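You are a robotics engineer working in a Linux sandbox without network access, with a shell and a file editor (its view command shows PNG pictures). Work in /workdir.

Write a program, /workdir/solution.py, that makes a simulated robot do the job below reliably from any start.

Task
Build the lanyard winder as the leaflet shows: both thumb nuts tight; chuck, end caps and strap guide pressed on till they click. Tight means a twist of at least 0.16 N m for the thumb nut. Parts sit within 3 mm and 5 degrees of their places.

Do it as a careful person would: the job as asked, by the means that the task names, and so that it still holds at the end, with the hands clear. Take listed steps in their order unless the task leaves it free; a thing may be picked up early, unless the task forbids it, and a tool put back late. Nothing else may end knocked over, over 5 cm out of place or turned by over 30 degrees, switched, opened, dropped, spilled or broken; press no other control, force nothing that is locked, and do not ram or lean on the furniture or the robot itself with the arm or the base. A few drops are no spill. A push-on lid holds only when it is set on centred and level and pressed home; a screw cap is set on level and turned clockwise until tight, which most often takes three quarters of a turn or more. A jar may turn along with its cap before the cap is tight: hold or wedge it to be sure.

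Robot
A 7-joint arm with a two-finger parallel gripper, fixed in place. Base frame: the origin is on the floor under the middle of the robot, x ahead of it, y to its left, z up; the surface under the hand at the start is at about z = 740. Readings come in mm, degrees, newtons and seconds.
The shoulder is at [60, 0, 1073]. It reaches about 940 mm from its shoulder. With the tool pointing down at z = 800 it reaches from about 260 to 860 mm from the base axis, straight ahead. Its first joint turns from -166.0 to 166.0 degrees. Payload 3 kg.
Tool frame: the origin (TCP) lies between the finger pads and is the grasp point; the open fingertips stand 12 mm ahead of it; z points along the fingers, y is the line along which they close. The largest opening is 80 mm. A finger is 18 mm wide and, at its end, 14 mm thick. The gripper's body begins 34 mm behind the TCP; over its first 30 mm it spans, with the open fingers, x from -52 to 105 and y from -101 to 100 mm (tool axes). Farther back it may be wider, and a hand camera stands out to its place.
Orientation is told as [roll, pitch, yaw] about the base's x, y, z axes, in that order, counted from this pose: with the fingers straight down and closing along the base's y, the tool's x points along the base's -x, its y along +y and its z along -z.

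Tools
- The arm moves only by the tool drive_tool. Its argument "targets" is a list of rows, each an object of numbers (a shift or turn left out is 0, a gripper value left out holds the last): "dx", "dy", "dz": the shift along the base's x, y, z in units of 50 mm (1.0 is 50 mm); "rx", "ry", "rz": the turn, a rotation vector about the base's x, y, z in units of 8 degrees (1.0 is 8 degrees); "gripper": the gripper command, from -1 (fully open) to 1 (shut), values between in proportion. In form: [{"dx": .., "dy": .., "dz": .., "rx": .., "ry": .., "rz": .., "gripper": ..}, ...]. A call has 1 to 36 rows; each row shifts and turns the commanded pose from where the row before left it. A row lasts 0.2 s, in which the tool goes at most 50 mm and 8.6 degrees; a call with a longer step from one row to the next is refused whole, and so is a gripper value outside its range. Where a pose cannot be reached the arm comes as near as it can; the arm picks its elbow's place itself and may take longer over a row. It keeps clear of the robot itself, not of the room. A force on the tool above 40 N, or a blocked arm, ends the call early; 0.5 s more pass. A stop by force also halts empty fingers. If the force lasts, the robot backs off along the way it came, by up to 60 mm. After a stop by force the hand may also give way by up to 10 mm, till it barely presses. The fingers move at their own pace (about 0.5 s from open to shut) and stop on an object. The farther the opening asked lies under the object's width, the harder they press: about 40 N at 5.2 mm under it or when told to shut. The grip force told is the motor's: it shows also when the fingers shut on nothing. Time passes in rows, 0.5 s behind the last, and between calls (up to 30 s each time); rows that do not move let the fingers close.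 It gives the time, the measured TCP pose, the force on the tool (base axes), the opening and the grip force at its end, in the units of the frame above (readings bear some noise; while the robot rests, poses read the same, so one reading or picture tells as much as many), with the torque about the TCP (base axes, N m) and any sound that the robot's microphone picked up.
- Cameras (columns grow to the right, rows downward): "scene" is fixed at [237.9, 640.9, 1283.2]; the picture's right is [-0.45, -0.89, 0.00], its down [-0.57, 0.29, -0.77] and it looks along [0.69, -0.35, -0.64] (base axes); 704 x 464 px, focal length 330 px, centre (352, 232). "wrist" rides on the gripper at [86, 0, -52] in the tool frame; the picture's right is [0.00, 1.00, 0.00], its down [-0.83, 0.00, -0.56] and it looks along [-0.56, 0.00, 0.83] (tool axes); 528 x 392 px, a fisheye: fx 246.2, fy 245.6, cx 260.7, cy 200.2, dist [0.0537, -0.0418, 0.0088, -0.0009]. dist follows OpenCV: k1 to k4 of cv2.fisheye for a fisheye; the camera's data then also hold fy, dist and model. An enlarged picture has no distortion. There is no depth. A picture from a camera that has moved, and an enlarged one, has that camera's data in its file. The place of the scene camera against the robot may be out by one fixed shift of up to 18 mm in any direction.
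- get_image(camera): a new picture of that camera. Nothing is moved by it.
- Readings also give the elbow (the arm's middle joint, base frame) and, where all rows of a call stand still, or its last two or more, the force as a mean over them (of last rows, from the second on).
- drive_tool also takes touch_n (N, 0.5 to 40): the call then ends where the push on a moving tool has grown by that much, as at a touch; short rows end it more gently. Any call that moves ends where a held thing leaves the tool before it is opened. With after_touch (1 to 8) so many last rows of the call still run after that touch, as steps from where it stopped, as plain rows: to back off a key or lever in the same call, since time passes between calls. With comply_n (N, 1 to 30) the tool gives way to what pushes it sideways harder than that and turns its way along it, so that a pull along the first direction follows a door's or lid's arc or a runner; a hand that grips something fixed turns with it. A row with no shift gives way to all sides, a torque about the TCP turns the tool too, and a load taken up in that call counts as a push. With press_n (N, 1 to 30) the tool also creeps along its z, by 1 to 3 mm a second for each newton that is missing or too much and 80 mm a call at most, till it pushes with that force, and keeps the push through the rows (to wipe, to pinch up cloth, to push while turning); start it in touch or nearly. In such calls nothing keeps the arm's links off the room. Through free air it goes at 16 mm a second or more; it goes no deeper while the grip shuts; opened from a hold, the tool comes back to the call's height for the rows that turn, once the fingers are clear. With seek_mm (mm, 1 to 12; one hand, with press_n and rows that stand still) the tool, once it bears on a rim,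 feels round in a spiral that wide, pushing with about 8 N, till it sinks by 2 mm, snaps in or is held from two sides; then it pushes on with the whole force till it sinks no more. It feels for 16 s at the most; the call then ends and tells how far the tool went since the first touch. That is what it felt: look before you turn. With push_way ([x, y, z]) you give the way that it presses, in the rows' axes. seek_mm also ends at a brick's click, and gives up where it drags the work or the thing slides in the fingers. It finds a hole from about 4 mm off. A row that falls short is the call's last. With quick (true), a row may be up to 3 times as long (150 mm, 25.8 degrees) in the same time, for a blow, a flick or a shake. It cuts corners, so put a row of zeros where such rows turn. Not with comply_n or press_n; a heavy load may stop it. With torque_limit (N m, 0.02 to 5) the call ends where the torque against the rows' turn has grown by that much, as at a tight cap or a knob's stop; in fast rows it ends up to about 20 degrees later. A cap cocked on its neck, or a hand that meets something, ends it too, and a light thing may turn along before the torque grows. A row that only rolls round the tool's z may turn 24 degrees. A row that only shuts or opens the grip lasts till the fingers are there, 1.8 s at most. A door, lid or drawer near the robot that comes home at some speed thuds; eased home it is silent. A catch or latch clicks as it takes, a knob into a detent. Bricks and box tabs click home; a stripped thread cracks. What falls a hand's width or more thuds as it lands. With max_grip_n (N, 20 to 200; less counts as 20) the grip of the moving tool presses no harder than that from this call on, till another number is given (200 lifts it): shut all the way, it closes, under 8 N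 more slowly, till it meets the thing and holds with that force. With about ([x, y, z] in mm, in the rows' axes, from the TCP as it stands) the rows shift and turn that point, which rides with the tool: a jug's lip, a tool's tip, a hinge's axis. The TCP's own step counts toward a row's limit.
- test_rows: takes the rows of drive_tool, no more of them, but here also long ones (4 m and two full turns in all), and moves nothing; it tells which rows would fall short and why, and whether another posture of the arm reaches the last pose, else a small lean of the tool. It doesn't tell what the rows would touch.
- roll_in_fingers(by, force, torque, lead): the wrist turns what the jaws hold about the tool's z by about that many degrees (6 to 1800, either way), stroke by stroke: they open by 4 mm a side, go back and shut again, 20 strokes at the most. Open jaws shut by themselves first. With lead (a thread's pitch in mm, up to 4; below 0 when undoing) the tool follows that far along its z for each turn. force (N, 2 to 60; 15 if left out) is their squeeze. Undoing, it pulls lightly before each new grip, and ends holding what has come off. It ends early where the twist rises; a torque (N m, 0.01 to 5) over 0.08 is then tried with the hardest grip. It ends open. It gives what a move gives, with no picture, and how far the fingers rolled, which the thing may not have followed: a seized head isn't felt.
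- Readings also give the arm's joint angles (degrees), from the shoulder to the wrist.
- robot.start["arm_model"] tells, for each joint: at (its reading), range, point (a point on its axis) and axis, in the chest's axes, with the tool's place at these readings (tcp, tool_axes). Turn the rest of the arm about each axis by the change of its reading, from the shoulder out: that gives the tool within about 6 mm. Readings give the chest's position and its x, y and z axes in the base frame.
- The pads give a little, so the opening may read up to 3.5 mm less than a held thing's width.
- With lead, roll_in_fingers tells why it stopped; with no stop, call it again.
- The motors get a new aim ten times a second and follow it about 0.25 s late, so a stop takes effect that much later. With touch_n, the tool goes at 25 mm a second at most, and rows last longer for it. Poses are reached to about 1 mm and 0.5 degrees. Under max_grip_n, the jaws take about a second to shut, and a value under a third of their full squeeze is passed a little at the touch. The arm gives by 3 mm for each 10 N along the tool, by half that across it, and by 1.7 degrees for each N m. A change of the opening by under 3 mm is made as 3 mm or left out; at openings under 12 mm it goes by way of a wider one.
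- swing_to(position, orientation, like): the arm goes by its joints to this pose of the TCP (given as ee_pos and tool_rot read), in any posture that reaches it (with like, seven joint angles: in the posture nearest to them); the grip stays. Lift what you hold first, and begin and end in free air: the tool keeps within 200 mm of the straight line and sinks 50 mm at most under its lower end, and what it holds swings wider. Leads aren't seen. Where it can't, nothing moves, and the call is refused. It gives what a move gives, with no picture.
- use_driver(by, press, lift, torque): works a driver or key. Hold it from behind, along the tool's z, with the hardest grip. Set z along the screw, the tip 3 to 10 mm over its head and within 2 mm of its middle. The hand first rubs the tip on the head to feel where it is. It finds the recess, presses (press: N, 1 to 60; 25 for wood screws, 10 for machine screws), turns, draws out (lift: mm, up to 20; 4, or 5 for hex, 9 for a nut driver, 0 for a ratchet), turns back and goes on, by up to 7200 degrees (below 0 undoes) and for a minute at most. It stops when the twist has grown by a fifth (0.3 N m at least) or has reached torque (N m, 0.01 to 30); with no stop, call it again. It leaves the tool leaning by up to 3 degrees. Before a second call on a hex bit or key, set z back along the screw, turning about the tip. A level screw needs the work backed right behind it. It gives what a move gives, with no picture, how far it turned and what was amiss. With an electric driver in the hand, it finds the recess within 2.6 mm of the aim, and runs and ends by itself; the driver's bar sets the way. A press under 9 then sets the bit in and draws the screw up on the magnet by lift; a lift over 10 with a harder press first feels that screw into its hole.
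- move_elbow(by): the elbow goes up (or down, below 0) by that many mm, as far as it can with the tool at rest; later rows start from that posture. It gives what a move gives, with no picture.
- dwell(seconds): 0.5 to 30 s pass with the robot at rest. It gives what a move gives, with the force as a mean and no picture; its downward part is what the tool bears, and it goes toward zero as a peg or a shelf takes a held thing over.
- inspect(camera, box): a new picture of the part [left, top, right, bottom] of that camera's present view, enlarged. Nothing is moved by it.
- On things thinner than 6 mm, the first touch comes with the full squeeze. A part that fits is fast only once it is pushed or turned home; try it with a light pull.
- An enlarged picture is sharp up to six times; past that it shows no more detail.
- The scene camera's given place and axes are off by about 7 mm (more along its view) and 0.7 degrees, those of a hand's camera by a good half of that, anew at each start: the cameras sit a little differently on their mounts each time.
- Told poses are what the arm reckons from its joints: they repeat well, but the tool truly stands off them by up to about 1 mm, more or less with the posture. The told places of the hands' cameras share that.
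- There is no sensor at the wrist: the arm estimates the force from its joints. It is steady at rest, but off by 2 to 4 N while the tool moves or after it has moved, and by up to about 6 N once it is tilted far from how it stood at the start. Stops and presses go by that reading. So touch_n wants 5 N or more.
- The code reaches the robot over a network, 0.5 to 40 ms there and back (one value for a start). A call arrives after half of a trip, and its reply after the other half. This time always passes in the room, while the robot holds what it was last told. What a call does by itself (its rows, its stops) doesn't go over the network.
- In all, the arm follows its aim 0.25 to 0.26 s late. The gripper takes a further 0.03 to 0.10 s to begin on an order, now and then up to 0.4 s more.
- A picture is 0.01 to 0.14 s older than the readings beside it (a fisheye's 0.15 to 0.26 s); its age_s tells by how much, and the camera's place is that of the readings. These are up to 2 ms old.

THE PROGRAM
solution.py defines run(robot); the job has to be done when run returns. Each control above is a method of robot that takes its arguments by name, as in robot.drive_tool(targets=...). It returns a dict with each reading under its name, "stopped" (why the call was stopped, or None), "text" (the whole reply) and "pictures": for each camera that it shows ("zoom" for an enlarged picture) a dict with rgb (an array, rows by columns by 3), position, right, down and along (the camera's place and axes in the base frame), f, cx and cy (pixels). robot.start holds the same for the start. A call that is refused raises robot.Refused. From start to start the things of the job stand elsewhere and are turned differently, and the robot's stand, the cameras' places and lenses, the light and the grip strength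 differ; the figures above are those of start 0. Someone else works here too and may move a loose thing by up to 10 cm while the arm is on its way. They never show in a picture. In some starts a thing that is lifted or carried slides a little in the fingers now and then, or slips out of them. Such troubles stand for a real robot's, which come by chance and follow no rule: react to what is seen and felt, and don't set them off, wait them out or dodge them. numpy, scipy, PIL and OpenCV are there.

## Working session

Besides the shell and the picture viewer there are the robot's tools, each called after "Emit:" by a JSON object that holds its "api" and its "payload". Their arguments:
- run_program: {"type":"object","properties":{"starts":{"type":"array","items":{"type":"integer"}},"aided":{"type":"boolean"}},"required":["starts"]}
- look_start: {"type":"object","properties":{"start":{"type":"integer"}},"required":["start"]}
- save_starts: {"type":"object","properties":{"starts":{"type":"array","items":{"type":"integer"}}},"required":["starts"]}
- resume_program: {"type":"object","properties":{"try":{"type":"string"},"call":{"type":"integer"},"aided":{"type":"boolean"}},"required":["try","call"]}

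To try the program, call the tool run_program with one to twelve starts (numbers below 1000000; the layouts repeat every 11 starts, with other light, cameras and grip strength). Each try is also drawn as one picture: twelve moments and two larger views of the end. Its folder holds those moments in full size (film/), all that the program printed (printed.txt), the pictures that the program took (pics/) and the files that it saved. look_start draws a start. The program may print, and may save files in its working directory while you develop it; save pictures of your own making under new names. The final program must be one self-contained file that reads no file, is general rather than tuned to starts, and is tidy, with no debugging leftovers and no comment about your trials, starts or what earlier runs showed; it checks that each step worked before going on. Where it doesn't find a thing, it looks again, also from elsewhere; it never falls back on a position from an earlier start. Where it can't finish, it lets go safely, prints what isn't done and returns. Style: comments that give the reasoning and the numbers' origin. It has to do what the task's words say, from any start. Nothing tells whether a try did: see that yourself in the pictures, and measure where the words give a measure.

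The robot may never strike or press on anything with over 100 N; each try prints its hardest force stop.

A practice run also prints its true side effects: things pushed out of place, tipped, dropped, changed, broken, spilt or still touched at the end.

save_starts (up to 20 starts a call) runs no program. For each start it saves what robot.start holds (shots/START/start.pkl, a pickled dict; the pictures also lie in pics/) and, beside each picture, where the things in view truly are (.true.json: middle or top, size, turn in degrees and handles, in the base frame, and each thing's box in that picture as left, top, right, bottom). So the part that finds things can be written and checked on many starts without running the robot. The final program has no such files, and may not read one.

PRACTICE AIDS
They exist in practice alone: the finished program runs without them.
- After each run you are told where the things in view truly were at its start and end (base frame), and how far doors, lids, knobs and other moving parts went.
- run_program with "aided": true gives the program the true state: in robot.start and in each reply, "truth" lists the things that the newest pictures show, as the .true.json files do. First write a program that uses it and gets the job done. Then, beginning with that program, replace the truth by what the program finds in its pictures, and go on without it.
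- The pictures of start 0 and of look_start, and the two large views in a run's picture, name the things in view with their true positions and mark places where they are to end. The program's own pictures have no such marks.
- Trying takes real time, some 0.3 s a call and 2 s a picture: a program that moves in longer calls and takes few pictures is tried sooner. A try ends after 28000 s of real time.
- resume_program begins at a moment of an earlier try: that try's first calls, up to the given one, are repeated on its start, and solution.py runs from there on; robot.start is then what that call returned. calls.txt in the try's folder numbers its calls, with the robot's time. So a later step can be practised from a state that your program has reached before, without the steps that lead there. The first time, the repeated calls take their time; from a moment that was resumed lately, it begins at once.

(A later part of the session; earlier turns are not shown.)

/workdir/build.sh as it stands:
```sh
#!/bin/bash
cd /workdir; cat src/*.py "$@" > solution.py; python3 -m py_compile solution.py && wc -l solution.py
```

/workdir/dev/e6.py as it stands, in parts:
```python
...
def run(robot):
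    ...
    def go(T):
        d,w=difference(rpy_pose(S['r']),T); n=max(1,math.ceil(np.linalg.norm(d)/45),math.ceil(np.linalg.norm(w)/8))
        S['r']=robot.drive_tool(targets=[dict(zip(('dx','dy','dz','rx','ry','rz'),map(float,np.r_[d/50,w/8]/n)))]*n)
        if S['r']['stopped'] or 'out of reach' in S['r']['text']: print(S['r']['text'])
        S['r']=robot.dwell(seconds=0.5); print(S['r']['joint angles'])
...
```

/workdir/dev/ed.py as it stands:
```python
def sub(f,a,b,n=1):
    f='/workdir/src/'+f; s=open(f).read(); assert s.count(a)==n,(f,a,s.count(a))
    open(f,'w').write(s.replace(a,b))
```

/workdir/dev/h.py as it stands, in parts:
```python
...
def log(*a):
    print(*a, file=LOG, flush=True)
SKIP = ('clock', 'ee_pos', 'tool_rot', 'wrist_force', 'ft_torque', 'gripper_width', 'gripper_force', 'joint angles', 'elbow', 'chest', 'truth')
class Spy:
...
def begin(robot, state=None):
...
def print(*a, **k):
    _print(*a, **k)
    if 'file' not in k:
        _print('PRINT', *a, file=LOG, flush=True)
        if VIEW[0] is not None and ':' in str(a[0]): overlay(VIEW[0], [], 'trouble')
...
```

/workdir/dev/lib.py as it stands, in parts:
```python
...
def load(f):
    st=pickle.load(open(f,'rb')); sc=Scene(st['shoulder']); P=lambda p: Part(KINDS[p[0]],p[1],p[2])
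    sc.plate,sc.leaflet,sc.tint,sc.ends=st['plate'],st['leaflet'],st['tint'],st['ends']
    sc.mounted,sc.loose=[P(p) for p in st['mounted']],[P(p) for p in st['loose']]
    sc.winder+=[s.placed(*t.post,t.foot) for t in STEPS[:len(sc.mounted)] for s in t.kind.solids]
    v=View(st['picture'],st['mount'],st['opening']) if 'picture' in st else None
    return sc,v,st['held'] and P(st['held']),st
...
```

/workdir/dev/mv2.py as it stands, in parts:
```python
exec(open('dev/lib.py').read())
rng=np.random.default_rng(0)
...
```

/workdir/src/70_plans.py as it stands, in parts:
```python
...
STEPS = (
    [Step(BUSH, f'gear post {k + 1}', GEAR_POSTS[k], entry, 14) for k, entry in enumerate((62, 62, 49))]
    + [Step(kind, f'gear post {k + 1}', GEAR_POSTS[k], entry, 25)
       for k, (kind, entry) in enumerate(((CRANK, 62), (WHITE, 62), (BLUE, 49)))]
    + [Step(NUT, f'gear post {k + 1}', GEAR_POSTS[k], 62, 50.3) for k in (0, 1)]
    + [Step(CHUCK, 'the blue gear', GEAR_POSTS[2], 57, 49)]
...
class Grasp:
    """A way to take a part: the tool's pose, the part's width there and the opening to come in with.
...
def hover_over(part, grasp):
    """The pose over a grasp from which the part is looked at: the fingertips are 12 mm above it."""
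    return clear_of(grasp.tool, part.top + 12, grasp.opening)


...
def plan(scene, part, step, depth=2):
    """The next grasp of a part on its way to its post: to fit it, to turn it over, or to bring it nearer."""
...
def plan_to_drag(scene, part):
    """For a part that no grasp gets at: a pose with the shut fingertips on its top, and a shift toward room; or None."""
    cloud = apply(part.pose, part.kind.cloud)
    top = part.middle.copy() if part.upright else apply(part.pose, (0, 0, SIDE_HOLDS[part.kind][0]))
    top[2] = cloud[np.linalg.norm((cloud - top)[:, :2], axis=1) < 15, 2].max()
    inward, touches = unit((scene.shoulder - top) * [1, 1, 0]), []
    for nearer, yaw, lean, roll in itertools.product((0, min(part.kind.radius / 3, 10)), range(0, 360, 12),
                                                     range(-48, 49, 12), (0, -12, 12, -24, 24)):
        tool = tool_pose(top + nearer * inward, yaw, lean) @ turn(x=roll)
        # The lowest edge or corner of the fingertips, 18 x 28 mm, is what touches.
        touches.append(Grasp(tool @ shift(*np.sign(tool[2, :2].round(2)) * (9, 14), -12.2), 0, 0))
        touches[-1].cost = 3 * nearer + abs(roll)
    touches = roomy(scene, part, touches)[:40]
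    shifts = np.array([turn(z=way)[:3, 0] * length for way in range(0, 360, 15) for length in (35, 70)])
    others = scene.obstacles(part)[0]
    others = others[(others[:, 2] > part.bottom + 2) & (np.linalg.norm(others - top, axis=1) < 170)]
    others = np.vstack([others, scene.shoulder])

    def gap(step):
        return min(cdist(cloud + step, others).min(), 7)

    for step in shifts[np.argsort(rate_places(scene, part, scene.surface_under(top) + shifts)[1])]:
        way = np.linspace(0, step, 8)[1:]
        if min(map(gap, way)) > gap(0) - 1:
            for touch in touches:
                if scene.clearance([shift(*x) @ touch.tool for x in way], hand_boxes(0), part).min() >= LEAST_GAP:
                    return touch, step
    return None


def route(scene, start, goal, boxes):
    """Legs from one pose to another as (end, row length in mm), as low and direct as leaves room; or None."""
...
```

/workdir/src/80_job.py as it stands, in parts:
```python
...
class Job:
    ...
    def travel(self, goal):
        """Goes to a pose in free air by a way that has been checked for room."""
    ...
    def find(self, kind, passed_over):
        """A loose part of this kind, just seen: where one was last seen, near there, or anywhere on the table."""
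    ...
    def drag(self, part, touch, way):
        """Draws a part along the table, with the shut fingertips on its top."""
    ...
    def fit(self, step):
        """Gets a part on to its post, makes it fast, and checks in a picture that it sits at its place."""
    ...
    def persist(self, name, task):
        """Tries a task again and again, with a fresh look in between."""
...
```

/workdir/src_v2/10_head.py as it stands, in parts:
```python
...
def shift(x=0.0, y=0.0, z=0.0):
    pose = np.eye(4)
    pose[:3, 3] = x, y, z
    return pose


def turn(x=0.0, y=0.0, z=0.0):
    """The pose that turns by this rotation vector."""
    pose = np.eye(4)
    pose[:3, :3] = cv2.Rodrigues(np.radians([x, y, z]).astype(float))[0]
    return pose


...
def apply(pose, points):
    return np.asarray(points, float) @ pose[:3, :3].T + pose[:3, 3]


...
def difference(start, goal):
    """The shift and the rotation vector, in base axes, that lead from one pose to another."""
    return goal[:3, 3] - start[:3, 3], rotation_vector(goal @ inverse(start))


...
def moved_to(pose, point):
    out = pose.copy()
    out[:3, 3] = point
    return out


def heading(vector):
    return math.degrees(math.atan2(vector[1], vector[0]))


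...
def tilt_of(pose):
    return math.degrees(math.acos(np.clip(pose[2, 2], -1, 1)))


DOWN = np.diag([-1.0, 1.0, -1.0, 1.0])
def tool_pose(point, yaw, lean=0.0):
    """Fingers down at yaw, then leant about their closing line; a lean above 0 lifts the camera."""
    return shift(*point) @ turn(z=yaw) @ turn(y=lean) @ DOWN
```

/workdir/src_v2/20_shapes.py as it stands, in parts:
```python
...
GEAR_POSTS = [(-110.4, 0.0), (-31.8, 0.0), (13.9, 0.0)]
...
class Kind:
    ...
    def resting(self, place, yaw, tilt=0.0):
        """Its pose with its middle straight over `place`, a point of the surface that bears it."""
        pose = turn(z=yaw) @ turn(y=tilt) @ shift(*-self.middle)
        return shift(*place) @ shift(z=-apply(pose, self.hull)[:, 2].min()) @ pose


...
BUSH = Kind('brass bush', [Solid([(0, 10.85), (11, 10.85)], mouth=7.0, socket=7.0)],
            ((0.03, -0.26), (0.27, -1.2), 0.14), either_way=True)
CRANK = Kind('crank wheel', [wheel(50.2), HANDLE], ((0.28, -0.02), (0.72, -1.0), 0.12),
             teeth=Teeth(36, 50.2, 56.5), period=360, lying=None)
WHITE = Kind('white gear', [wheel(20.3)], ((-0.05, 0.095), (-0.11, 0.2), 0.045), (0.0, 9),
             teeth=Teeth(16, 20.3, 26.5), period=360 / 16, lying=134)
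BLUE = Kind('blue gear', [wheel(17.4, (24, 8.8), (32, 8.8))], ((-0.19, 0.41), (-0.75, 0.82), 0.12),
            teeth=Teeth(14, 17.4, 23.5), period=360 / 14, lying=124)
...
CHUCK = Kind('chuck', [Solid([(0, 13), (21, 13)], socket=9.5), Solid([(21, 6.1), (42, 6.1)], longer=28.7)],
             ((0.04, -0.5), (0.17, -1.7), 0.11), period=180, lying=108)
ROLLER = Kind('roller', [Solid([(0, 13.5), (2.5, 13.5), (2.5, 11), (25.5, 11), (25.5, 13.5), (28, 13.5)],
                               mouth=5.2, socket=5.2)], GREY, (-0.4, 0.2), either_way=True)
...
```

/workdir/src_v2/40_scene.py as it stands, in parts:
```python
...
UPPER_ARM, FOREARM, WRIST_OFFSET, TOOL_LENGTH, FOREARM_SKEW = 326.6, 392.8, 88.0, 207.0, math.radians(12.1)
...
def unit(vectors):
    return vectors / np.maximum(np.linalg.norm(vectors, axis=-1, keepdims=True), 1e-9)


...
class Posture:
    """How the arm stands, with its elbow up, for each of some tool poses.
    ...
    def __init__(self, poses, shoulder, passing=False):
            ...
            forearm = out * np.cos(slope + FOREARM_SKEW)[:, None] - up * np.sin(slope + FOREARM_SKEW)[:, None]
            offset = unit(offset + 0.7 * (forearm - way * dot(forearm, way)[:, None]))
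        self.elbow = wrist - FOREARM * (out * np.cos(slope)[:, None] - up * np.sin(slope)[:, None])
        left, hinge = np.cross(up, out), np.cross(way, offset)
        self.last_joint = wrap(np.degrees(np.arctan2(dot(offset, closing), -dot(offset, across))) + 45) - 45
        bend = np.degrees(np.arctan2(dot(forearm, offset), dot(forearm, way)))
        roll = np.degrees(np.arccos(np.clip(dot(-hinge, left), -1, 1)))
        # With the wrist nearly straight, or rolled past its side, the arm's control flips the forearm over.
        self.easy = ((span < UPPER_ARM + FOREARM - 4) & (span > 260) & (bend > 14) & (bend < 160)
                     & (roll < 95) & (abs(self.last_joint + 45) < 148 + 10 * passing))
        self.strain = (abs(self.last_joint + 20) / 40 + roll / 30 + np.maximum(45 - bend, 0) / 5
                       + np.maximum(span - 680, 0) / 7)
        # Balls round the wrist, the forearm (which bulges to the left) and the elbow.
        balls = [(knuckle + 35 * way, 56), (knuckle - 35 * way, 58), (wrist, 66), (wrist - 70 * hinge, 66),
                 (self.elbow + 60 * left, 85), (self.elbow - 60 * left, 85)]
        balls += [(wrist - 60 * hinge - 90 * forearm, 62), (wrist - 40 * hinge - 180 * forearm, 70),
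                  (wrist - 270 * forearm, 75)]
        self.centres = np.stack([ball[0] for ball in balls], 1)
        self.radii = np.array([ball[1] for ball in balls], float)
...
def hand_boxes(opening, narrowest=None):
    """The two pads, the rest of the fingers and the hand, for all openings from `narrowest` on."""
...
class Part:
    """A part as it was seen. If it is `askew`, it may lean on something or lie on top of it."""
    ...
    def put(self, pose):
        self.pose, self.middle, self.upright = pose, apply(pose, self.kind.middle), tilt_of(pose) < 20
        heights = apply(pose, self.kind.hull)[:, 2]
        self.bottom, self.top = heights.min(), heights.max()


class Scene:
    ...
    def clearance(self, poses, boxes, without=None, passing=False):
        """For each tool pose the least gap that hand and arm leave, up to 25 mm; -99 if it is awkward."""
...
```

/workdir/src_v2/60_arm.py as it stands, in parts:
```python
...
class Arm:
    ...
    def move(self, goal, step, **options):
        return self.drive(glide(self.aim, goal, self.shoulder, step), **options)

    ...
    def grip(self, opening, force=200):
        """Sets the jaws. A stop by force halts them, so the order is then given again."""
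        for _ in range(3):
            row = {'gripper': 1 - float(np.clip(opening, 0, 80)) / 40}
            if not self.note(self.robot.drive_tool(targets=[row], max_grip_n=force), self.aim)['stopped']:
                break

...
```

```bash
cd /workdir && cat > /tmp/e3.py <<'EOF'
import sys; sys.path.insert(0, 'dev')
from ed import sub
sub('70_plans.py', """    for nearer, yaw, lean, roll in itertools.product((0, min(part.kind.radius / 3, 10)), range(0, 360, 12),
                                                     range(-48, 49, 12), (0, -12, 12, -24, 24)):
        tool = tool_pose(top + nearer * inward, yaw, lean) @ turn(x=roll)
        # The lowest edge or corner of the fingertips, 18 x 28 mm, is what touches.
        touches.append(Grasp(tool @ shift(*np.sign(tool[2, :2].round(2)) * (9, 14), -12.2), 0, 0))
        touches[-1].cost = 3 * nearer + abs(roll)
""", """    points = [top, top + min(part.kind.radius / 3, 10) * inward]
    if part.kind is CRANK:
        # At the end of the arm's reach, the near rim of its disc may be all that can be touched.
        points += [apply(part.pose, (0, 0, 10)) + apply(turn(z=side), 49 * inward) for side in (0, -30, 30)]
    for point, yaw, lean, roll in itertools.product(points, range(0, 360, 12), range(-48, 49, 12), (0, -12, 12, -24, 24)):
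        tool = tool_pose(point, yaw, lean) @ turn(x=roll)
        # The lowest edge or corner of the fingertips, 18 x 28 mm, is what touches.
        touches.append(Grasp(tool @ shift(*np.sign(tool[2, :2].round(2)) * (9, 14), -12.2), 0, 0))
        touches[-1].cost = 3 * math.dist(point, top) + abs(roll)
""")
EOF
python /tmp/e3.py && cat > dev/t11.py <<'EOF'
exec(open('dev/t8.py').read().split("if __name__")[0])
sc0,_,_,_=load('runs/028_start58/s_done2.pkl')
for k in (CRANK,WHITE,BLUE,BUSH,ROLLER,CHUCK):
  for r in (885,895,900,905,910,920,930,940,945):
    out=''
    for yaw in (0,100,160,200) if k in (CRANK,CHUCK) else (0,):
        sc,_,_,_=load('runs/028_start58/s_done2.pkl')
        sc.loose=[p for p in sc.loose if p.kind is not CRANK]
        pt=sc.shoulder*[1,1,0]+apply(turn(z=-17),(r,0,sc.table)); part=Part(k,k.resting(pt,yaw-17,k.lying if k is CHUCK else 0),1.2); sc.loose.append(part)
        step=next(s for s in STEPS if s.kind is k); t=time.time()
        if k in (WHITE,BLUE): sc.mounted.append(Part(CRANK,sc.plate@shift(*GEAR_POSTS[0],25)))
        g=plan(sc,part,step); d=None if g else plan_to_drag(sc,part)
        out+=' | '+('grasp' if g else 'drag c%.0f %s route %s'%(d[0].cost,d[1][:2].round(),route(sc,tool_pose((500,-100,1000),0),hover_over(part,d[0]),hand_boxes(0)) is not None) if d else 'NONE')+' %.0fs'%(time.time()-t)
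    print(k.name,r,out,flush=True)
    if 'drag' not in out and 'grasp' not in out: break
EOF
python dev/t11.py
```

```text
crank wheel 885  | grasp 0s | grasp 1s | grasp 1s | grasp 1s
crank wheel 895  | grasp 0s | drag c69 [-61.  35.] route True 1s | drag c69 [-61.  35.] route True 1s | drag c69 [-68.  18.] route True 1s
crank wheel 900  | grasp 0s | drag c73 [-61.  35.] route True 1s | drag c71 [-61.  35.] route True 1s | drag c71 [-68.  18.] route True 1s
crank wheel 905  | grasp 0s | drag c167 [-61.  35.] route True 1s | drag c167 [-61.  35.] route True 1s | drag c167 [-68.  18.] route True 1s
crank wheel 910  | grasp 0s | drag c175 [-61.  35.] route True 1s | drag c175 [-61.  35.] route True 1s | drag c175 [-68.  18.] route True 1s
crank wheel 920  | grasp 0s | drag c179 [-61.  35.] route True 1s | drag c179 [-61.  35.] route True 1s | drag c179 [-61.  35.] route True 1s
crank wheel 930  | grasp 0s | drag c181 [-61.  35.] route True 1s | drag c181 [-61.  35.] route True 1s | drag c181 [-61.  35.] route True 1s
crank wheel 940  | NONE 1s | NONE 1s | NONE 1s | NONE 1s
white gear 885  | grasp 1s
white gear 895  | drag c65 [-49.  49.] route True 1s
white gear 900  | drag c68 [-49.  49.] route True 0s
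white gear 905  | NONE 0s
blue gear 885  | grasp 1s
blue gear 895  | drag c41 [-49.  49.] route True 1s
blue gear 900  | drag c65 [-49.  49.] route True 0s
blue gear 905  | NONE 0s
brass bush 885  | drag c39 [-61.  35.] route True 1s
brass bush 895  | NONE 0s
roller 885  | drag c27 [-61.  35.] route True 1s
roller 895  | drag c55 [-61.  35.] route True 1s
roller 900  | NONE 0s
chuck 885  | drag c69 [-49.  49.] route True 0s | drag c27 [-61.  35.] route True 0s | grasp 0s | drag c21 [-49.  49.] route True 0s
chuck 895  | NONE 0s | drag c41 [-61.  35.] route True 0s | drag c27 [-49.  49.] route True 0s | drag c27 [-49.  49.] route True 0s
chuck 900  | NONE 0s | drag c59 [-49.  49.] route True 0s | drag c41 [-49.  49.] route True 0s | drag c41 [-49.  49.] route True 0s
chuck 905  | NONE 0s | drag c71 [-49.  49.] route True 0s | drag c57 [-49.  49.] route True 0s | drag c57 [-49.  49.] route True 0s
chuck 910  | NONE 0s | NONE 0s | drag c71 [-49.  49.] route True 0s | drag c71 [-49.  49.] route True 0s
chuck 920  | NONE 0s | NONE 0s | NONE 0s | NONE 0s
```

```bash
cd /workdir && grep "== state done2" runs/028_start58/log.txt && cat > dev/x1.py <<'EOF'
def run(robot):
    job = begin(robot, '/workdir/runs/028_start58/s_done2.pkl'); arm, scene = job.arm, job.scene
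    crank = job.find(CRANK, [])
    out = unit((crank.middle - scene.shoulder) * [1, 1, 0])
    arm.grip(0, 20)
    # reach test, beside the crank
    b = heading(out) + 7
    at = lambda r, z: tool_pose(scene.shoulder * [1, 1, 0] + apply(turn(z=b), (r, 0, z)), b, 50)
    for lean in (50, -50):
        at = lambda r, z: tool_pose(scene.shoulder * [1, 1, 0] + apply(turn(z=b), (r, 0, z)), b + 90 * 0, lean)
        if scene.clearance([at(860, 800)], hand_boxes(0))[0] > 5: break
    print('lean', lean)
    job.travel(at(860, 830)); arm.move(at(880, 790), 5)
    for r in (890, 895, 900, 903, 906, 909, 912, 916):
        arm.aim = arm.pose; ok = arm.move(at(r, 790), 2)
        p = Posture(at(r, 790)[None], scene.shoulder)
        print(r, ok, np.r_[difference(at(r, 790), arm.pose)], p.easy, np.round(arm.reply['joint angles']), 'out of reach' in arm.reply['text'], arm.reply['wrist_force'])
    arm.aim = arm.pose; arm.move(at(860, 830), 5)
    # push the crank outward by its disc
    big = Part(CRANK, shift(*out * 41) @ crank.pose, 1.2); scene.loose[scene.loose.index(crank)] = big
    touch, way = plan_to_drag(scene, big)
    touch.tool = shift(*-out * 41) @ touch.tool; big.put(crank.pose)
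    job.drag(big, touch, out * 42); scene.shunned.clear()
    print('pushed to', np.linalg.norm((job.find(CRANK, []).middle - scene.shoulder)[:2]))
    job.persist(STEPS[3].name, lambda: job.fit(STEPS[3]))
    print('done')
EOF
./build.sh dev/h.py dev/x1.py
```

```text
== state done2 call 132
2175 solution.py
```

Emit:
{"api": "resume_program", "payload": {"try": "028_start58", "call": 132}}

```text
start 58: the program crashed; ended at 190 s after 5 calls; force stops 0; side effects: none; picture: runs/029_start58/film.png
truly, at the start (base frame, mm): brass bush middle [698.0, -100.0, 745.0], turned 102.0 degrees; brass bush middle [548.0, -237.0, 745.0], turned 4.0 degrees; brass bush middle [398.0, -309.0, 745.0], turned 121.0 degrees; crank wheel middle [902.0, -291.0, 765.0], turned 21.0 degrees; white gear middle [807.0, -47.0, 752.0], turned 124.0 degrees; blue gear middle [619.0, -161.0, 756.0], turned -150.0 degrees; guide roller middle [580.0, -554.0, 754.0], turned 5.0 degrees; guide roller middle [441.0, -635.0, 754.0], turned 92.0 degrees; guide roller middle [312.0, -376.0, 754.0], turned -95.0 degrees; thumb nut middle [211.0, -453.0, 747.0], turned -14.0 degrees; thumb nut middle [344.0, -536.0, 747.0], turned 30.0 degrees; card chuck middle [288.0, -814.0, 752.0], turned 18.0 degrees; end cap middle [360.0, -600.0, 747.0], turned -114.0 degrees; end cap middle [275.0, -501.0, 747.0], turned 25.0 degrees; end cap middle [451.0, -702.0, 747.0], turned 26.0 degrees; strap guide middle [161.0, -728.0, 750.0], turned -157.0 degrees
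truly, at the end (base frame, mm): brass bush middle [630.0, -318.0, 759.0], turned 71.0 degrees; brass bush middle [574.0, -374.0, 759.0], turned 9.0 degrees; crank wheel middle [902.0, -291.0, 765.0], turned 21.0 degrees; white gear middle [807.0, -47.0, 752.0], turned 124.0 degrees; blue gear middle [619.0, -161.0, 756.0], turned -150.0 degrees; guide roller middle [580.0, -554.0, 754.0], turned 5.0 degrees; guide roller middle [441.0, -635.0, 754.0], turned 92.0 degrees; guide roller middle [312.0, -376.0, 754.0], turned -95.0 degrees; thumb nut middle [211.0, -453.0, 747.0], turned -14.0 degrees; thumb nut middle [344.0, -536.0, 747.0], turned 30.0 degrees; card chuck middle [288.0, -814.0, 752.0], turned 18.0 degrees; strap guide middle [161.0, -728.0, 750.0], turned -157.0 degrees; winder base middle [552.0, -396.0, 795.0], turned -135.0 degrees; winder leaflet middle [729.0, -597.0, 873.0], turned -134.0 degrees
lean -50
Traceback (most recent call last):
  File "solution.py", line 2162, in run
    job.travel(at(860, 830)); arm.move(at(880, 790), 5)
    ~~~~~~~~~~^^^^^^^^^^^^^^
  File "solution.py", line 1455, in travel
    raise Setback('there is no clear way')
<run_path>.Setback: there is no clear way
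```

```bash
cd /workdir && cat > dev/x1.py <<'EOF'
def run(robot):
    job = begin(robot, '/workdir/runs/028_start58/s_done2.pkl'); arm, scene = job.arm, job.scene
    crank = job.find(CRANK, [])
    out = unit((crank.middle - scene.shoulder) * [1, 1, 0])
    arm.grip(0, 20)
    big = Part(CRANK, shift(*out * 41) @ crank.pose, 1.2); scene.loose[scene.loose.index(crank)] = big
    touch, way = plan_to_drag(scene, big)
    touch.tool = shift(*-out * 41) @ touch.tool; big.put(crank.pose)
    print('touch', touch.tool[:3, 3], 'lean', 180 - tilt_of(touch.tool))
    at = lambda r, z: moved_to(touch.tool, scene.shoulder * [1, 1, 0] + out * r + (0, 0, z))
    job.travel(at(860, 830)); arm.move(at(890, 820), 5)
    for r in (895, 900, 903, 906, 909, 912, 915, 920):
        arm.aim = arm.pose; ok = arm.move(at(r, 820), 2)
        p = Posture(at(r, 820)[None], scene.shoulder)
        print(r, ok, np.r_[difference(at(r, 820), arm.pose)], p.easy, np.round(arm.reply['joint angles']), 'out of reach' in arm.reply['text'], arm.reply['wrist_force'])
    arm.aim = arm.pose; arm.move(at(860, 830), 5)
    job.drag(big, touch, out * 42); scene.shunned.clear()
    print('pushed to', np.linalg.norm((job.find(CRANK, []).middle - scene.shoulder)[:2]))
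    job.persist(STEPS[3].name, lambda: job.fit(STEPS[3]))
    print('done')
EOF
./build.sh dev/h.py dev/x1.py
```

```text
2169 solution.py
```

Emit:
{"api": "resume_program", "payload": {"try": "028_start58", "call": 132}}

```text
start 58: the program ran to its end; ended at 346 s after 95 calls; force stops 0; side effects: none; picture: runs/030_start58/film.png
truly, at the start (base frame, mm): brass bush middle [698.0, -100.0, 745.0], turned 102.0 degrees; brass bush middle [548.0, -237.0, 745.0], turned 4.0 degrees; brass bush middle [398.0, -309.0, 745.0], turned 121.0 degrees; crank wheel middle [902.0, -291.0, 765.0], turned 21.0 degrees; white gear middle [807.0, -47.0, 752.0], turned 124.0 degrees; blue gear middle [619.0, -161.0, 756.0], turned -150.0 degrees; guide roller middle [580.0, -554.0, 754.0], turned 5.0 degrees; guide roller middle [441.0, -635.0, 754.0], turned 92.0 degrees; guide roller middle [312.0, -376.0, 754.0], turned -95.0 degrees; thumb nut middle [211.0, -453.0, 747.0], turned -14.0 degrees; thumb nut middle [344.0, -536.0, 747.0], turned 30.0 degrees; card chuck middle [288.0, -814.0, 752.0], turned 18.0 degrees; end cap middle [360.0, -600.0, 747.0], turned -114.0 degrees; end cap middle [275.0, -501.0, 747.0], turned 25.0 degrees; end cap middle [451.0, -702.0, 747.0], turned 26.0 degrees; strap guide middle [161.0, -728.0, 750.0], turned -157.0 degrees
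truly, at the end (base frame, mm): brass bush middle [574.0, -374.0, 759.0], turned 9.0 degrees; brass bush middle [542.0, -406.0, 759.0], turned 16.0 degrees; crank wheel middle [630.0, -318.0, 790.0], turned -135.0 degrees; white gear middle [807.0, -47.0, 752.0], turned 124.0 degrees; blue gear middle [619.0, -161.0, 756.0], turned -150.0 degrees; guide roller middle [580.0, -554.0, 754.0], turned 5.0 degrees; guide roller middle [441.0, -635.0, 754.0], turned 92.0 degrees; guide roller middle [312.0, -376.0, 754.0], turned -95.0 degrees; thumb nut middle [211.0, -453.0, 747.0], turned -14.0 degrees; thumb nut middle [344.0, -536.0, 747.0], turned 30.0 degrees; card chuck middle [288.0, -814.0, 752.0], turned 18.0 degrees; strap guide middle [161.0, -728.0, 750.0], turned -157.0 degrees; winder base middle [552.0, -396.0, 795.0], turned -135.0 degrees; winder leaflet middle [729.0, -597.0, 873.0], turned -134.0 degrees
touch [ 845.76 -281.41  766.86] lean 49.11760789090002
895 True [ 0.13 -0.06 -0.3   0.21 -0.28 -0.03] [False] [ -14.   82.  -10.   36.  -42.   29. -118.] False [-0.6, -0.1, -4.5]
900 True [-0.8   0.78 -0.6  -0.17 -0.    0.35] [False] [ -13.   89.  -16.   24.  -30.   33. -126.] False [-0.6, 1.0, -4.5]
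903 True [-3.73  0.96  0.    0.16 -0.12 -0.18] [False] [  -8.   88.  -31.   29.  -12.   30. -129.] True [-0.1, 0.9, -3.5]
906 True [-6.07  1.94  0.6   0.11 -0.08 -0.05] [False] [  -9.   90.  -32.   26.  -11.   31. -130.] True [-1.3, 1.0, -4.5]
909 True [-8.91  2.92  0.7   0.11 -0.08 -0.15] [False] [  -9.   90.  -32.   26.  -11.   31. -130.] True [-1.3, 0.9, -4.5]
912 True [-11.74   3.9    0.7    0.11  -0.08  -0.15] [False] [  -9.   90.  -32.   26.  -11.   31. -130.] True [-1.3, 1.0, -4.6]
915 True [-14.58   4.88   0.7    0.11  -0.08  -0.15] [False] [  -9.   90.  -32.   26.  -11.   31. -130.] True [-1.3, 1.0, -4.5]
920 True [-18.9    7.71   0.8    0.1   -0.2   -0.08] [False] [  -8.   90.  -32.   26.  -11.   31. -129.] True [-1.5, -0.2, -4.4]
pushed to 932.3712015469192
done
```

```bash
cd /workdir && grep -E "^  #1(3[3-9]|4[0-9]|5[0-2]) d" runs/030_start58/log.txt | cut -c1-120 | sed -n '6,14p'; cat > /tmp/q.py <<'EOF'
exec(open('dev/lib.py').read())
import re
src=open('src/40_scene.py').read().replace("        self.strain =","        self.dbg=(span,bend,roll)\n        self.strain =")
exec(src)
sc,_,_,_=load('runs/028_start58/s_done2.pkl')
for l in open('runs/030_start58/log.txt'):
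    m=re.search(r' P(\S+) (\S+) (\S+) R(\S+) (\S+) (\S+) .*@j (.*)',l)
    if m and math.hypot(float(m[1])-60,float(m[2]))>875:
        p=shift(*map(float,m.groups()[:3])); p[:3,:3]=Rotation.from_euler('xyz',list(map(float,m.groups()[3:6])),degrees=True).as_matrix()@DOWN[:3,:3]
        P=Posture(p[None],sc.shoulder); print(l[:8],'r %.1f z %.1f'%(math.hypot(p[0,3]-60,p[1,3]),p[2,3]),np.ravel(P.dbg),P.last_joint,P.easy,m[7],'OUT' if 'out of reach' in l else '')
EOF
python /tmp/q.py
```

```text
  #139 d {1} t196 P873.2 -280.3 830.5 R12.1 47.8 144.0 F-0.6 0.0 -2.7 T-0.27 -0.05 -0.11 w0.0/28   @j [-9, 67, -16, 62, 
  #140 d {7} t198 P900.4 -289.8 820.9 R12.1 47.7 144.0 F-1.0 0.9 -4.2 T-0.43 -0.35 -0.04 w0.0/28   @j [-13, 78, -11, 43,
  #141 d {4} t200 P906.0 -292.5 819.7 R11.5 48.1 143.6 F-0.6 -0.1 -4.5 T-0.33 -0.22 -0.08 w0.0/28   @j [-14, 82, -10, 36
  #142 d {3} t203 P909.8 -293.3 819.4 R12.2 48.1 144.5 F-0.6 1.0 -4.5 T-0.29 -0.34 -0.1 w0.0/28   @j [-13, 89, -16, 24, 
  #143 d {3} t204 P909.7 -294.1 820.0 R11.7 48.0 143.6 F-0.1 0.9 -3.5 T-0.18 -0.22 -0.05 w0.0/28  out of reach, approach
  #144 d {4} t205 P910.2 -294.1 820.6 R11.8 48.0 143.8 F-1.3 1.0 -4.5 T-0.17 -0.26 0.01 w0.0/28  out of reach, approache
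  #145 d {5} t206 P910.2 -294.1 820.7 R11.8 48.0 143.7 F-1.3 0.9 -4.5 T-0.16 -0.26 0.02 w0.0/27  out of reach, approache
  #146 d {7} t207 P910.2 -294.1 820.7 R11.8 48.0 143.7 F-1.3 1.0 -4.6 T-0.18 -0.26 0.02 w0.0/28  out of reach, approache
  #147 d {8} t208 P910.2 -294.1 820.7 R11.8 48.0 143.7 F-1.3 1.0 -4.5 T-0.17 -0.27 0.02 w0.0/28  out of reach, approache
  #140 d r 889.0 z 820.9 [713.53  30.53  57.6 ] [-112.65] [ True] [-13, 78, -11, 43, -44, 27, -116] 
  #141 d r 895.1 z 819.7 [717.72  31.67  54.39] [-116.1] [False] [-14, 82, -10, 36, -42, 29, -118] 
  #142 d r 899.0 z 819.4 [720.23  33.83  50.82] [-120.84] [False] [-13, 89, -16, 24, -30, 33, -126] 
  #143 d r 899.2 z 820.0 [720.56  34.15  50.52] [-120.56] [False] [-8, 88, -31, 29, -12, 30, -129] OUT
  #144 d r 899.6 z 820.6 [720.83  34.12  50.47] [-120.75] [False] [-9, 90, -32, 26, -11, 31, -130] OUT
  #145 d r 899.6 z 820.7 [720.89  34.21  50.51] [-120.65] [False] [-9, 90, -32, 26, -11, 31, -130] OUT
  #146 d r 899.6 z 820.7 [720.89  34.21  50.51] [-120.65] [False] [-9, 90, -32, 26, -11, 31, -130] OUT
  #147 d r 899.6 z 820.7 [720.89  34.21  50.51] [-120.65] [False] [-9, 90, -32, 26, -11, 31, -130] OUT
  #148 d r 899.6 z 820.8 [720.75  34.12  50.61] [-120.49] [False] [-8, 90, -32, 26, -11, 31, -129] OUT
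  #157 d r 876.1 z 766.5 [714.18  27.13  63.68] [-106.55] [ True] [-4, 85, -32, 45, -18, 18, -120] 
  #158 d r 875.8 z 792.9 [708.46  26.99  64.67] [-105.6] [ True] [-3, 80, -32, 52, -19, 17, -121] 
  #159 d r 875.1 z 834.0 [699.9   27.08  64.29] [-105.92] [ True] [-2, 73, -31, 58, -20, 17, -123] 
  #168 d r 876.1 z 835.7 [701.01  28.3   63.16] [-106.74] [ True] [-11, 70, -14, 54, -47, 24, -111] 
  #169 d r 875.9 z 819.5 [703.57  27.71  63.52] [-106.57] [ True] [-12, 73, -14, 53, -47, 23, -111] 
  #170 d r 875.7 z 777.1 [712.01  27.74  63.59] [-106.51] [ True] [-12, 80, -14, 45, -46, 23, -110] 
  #171 d r 876.4 z 766.7 [714.53  27.63  63.02] [-107.15] [ True] [-13, 83, -14, 42, -46, 23, -111] 
  #172 d r 876.5 z 766.6 [714.52  27.51  63.38] [-106.66] [ True] [-13, 83, -14, 42, -46, 23, -110] 
```

```bash
cd /workdir && python - <<'EOF'
import sys; sys.path.insert(0, 'dev')
from ed import sub
sub('40_scene.py', "span < UPPER_ARM + FOREARM - 4", "span < UPPER_ARM + FOREARM - 1.5")
EOF
./build.sh dev/h.py; timeout 200 python dev/t8.py "range(60,90,2)" | tail -15; df -h /workdir | tail -1; du -sh runs/028_start58
```

```text
2149 solution.py
60  9s
62  7s
64  6s
66  7s
68  6s
70  7s
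72  6s
74  5 blue gear: drag(r892 t48 c28 [ 61. -35.] 0s); 8 chuck: drag(r759 t24 c11 [-68.  18.] 0s); 7s
76  6s
78  8s
80  6s
82  6s
84  7s
86  5 blue gear: drag(r893 t49 c40 [ 61. -35.] 0s); 6s
88  5s
/dev/vda        252G  6.5G   75G   8% /
173M	runs/028_start58
```

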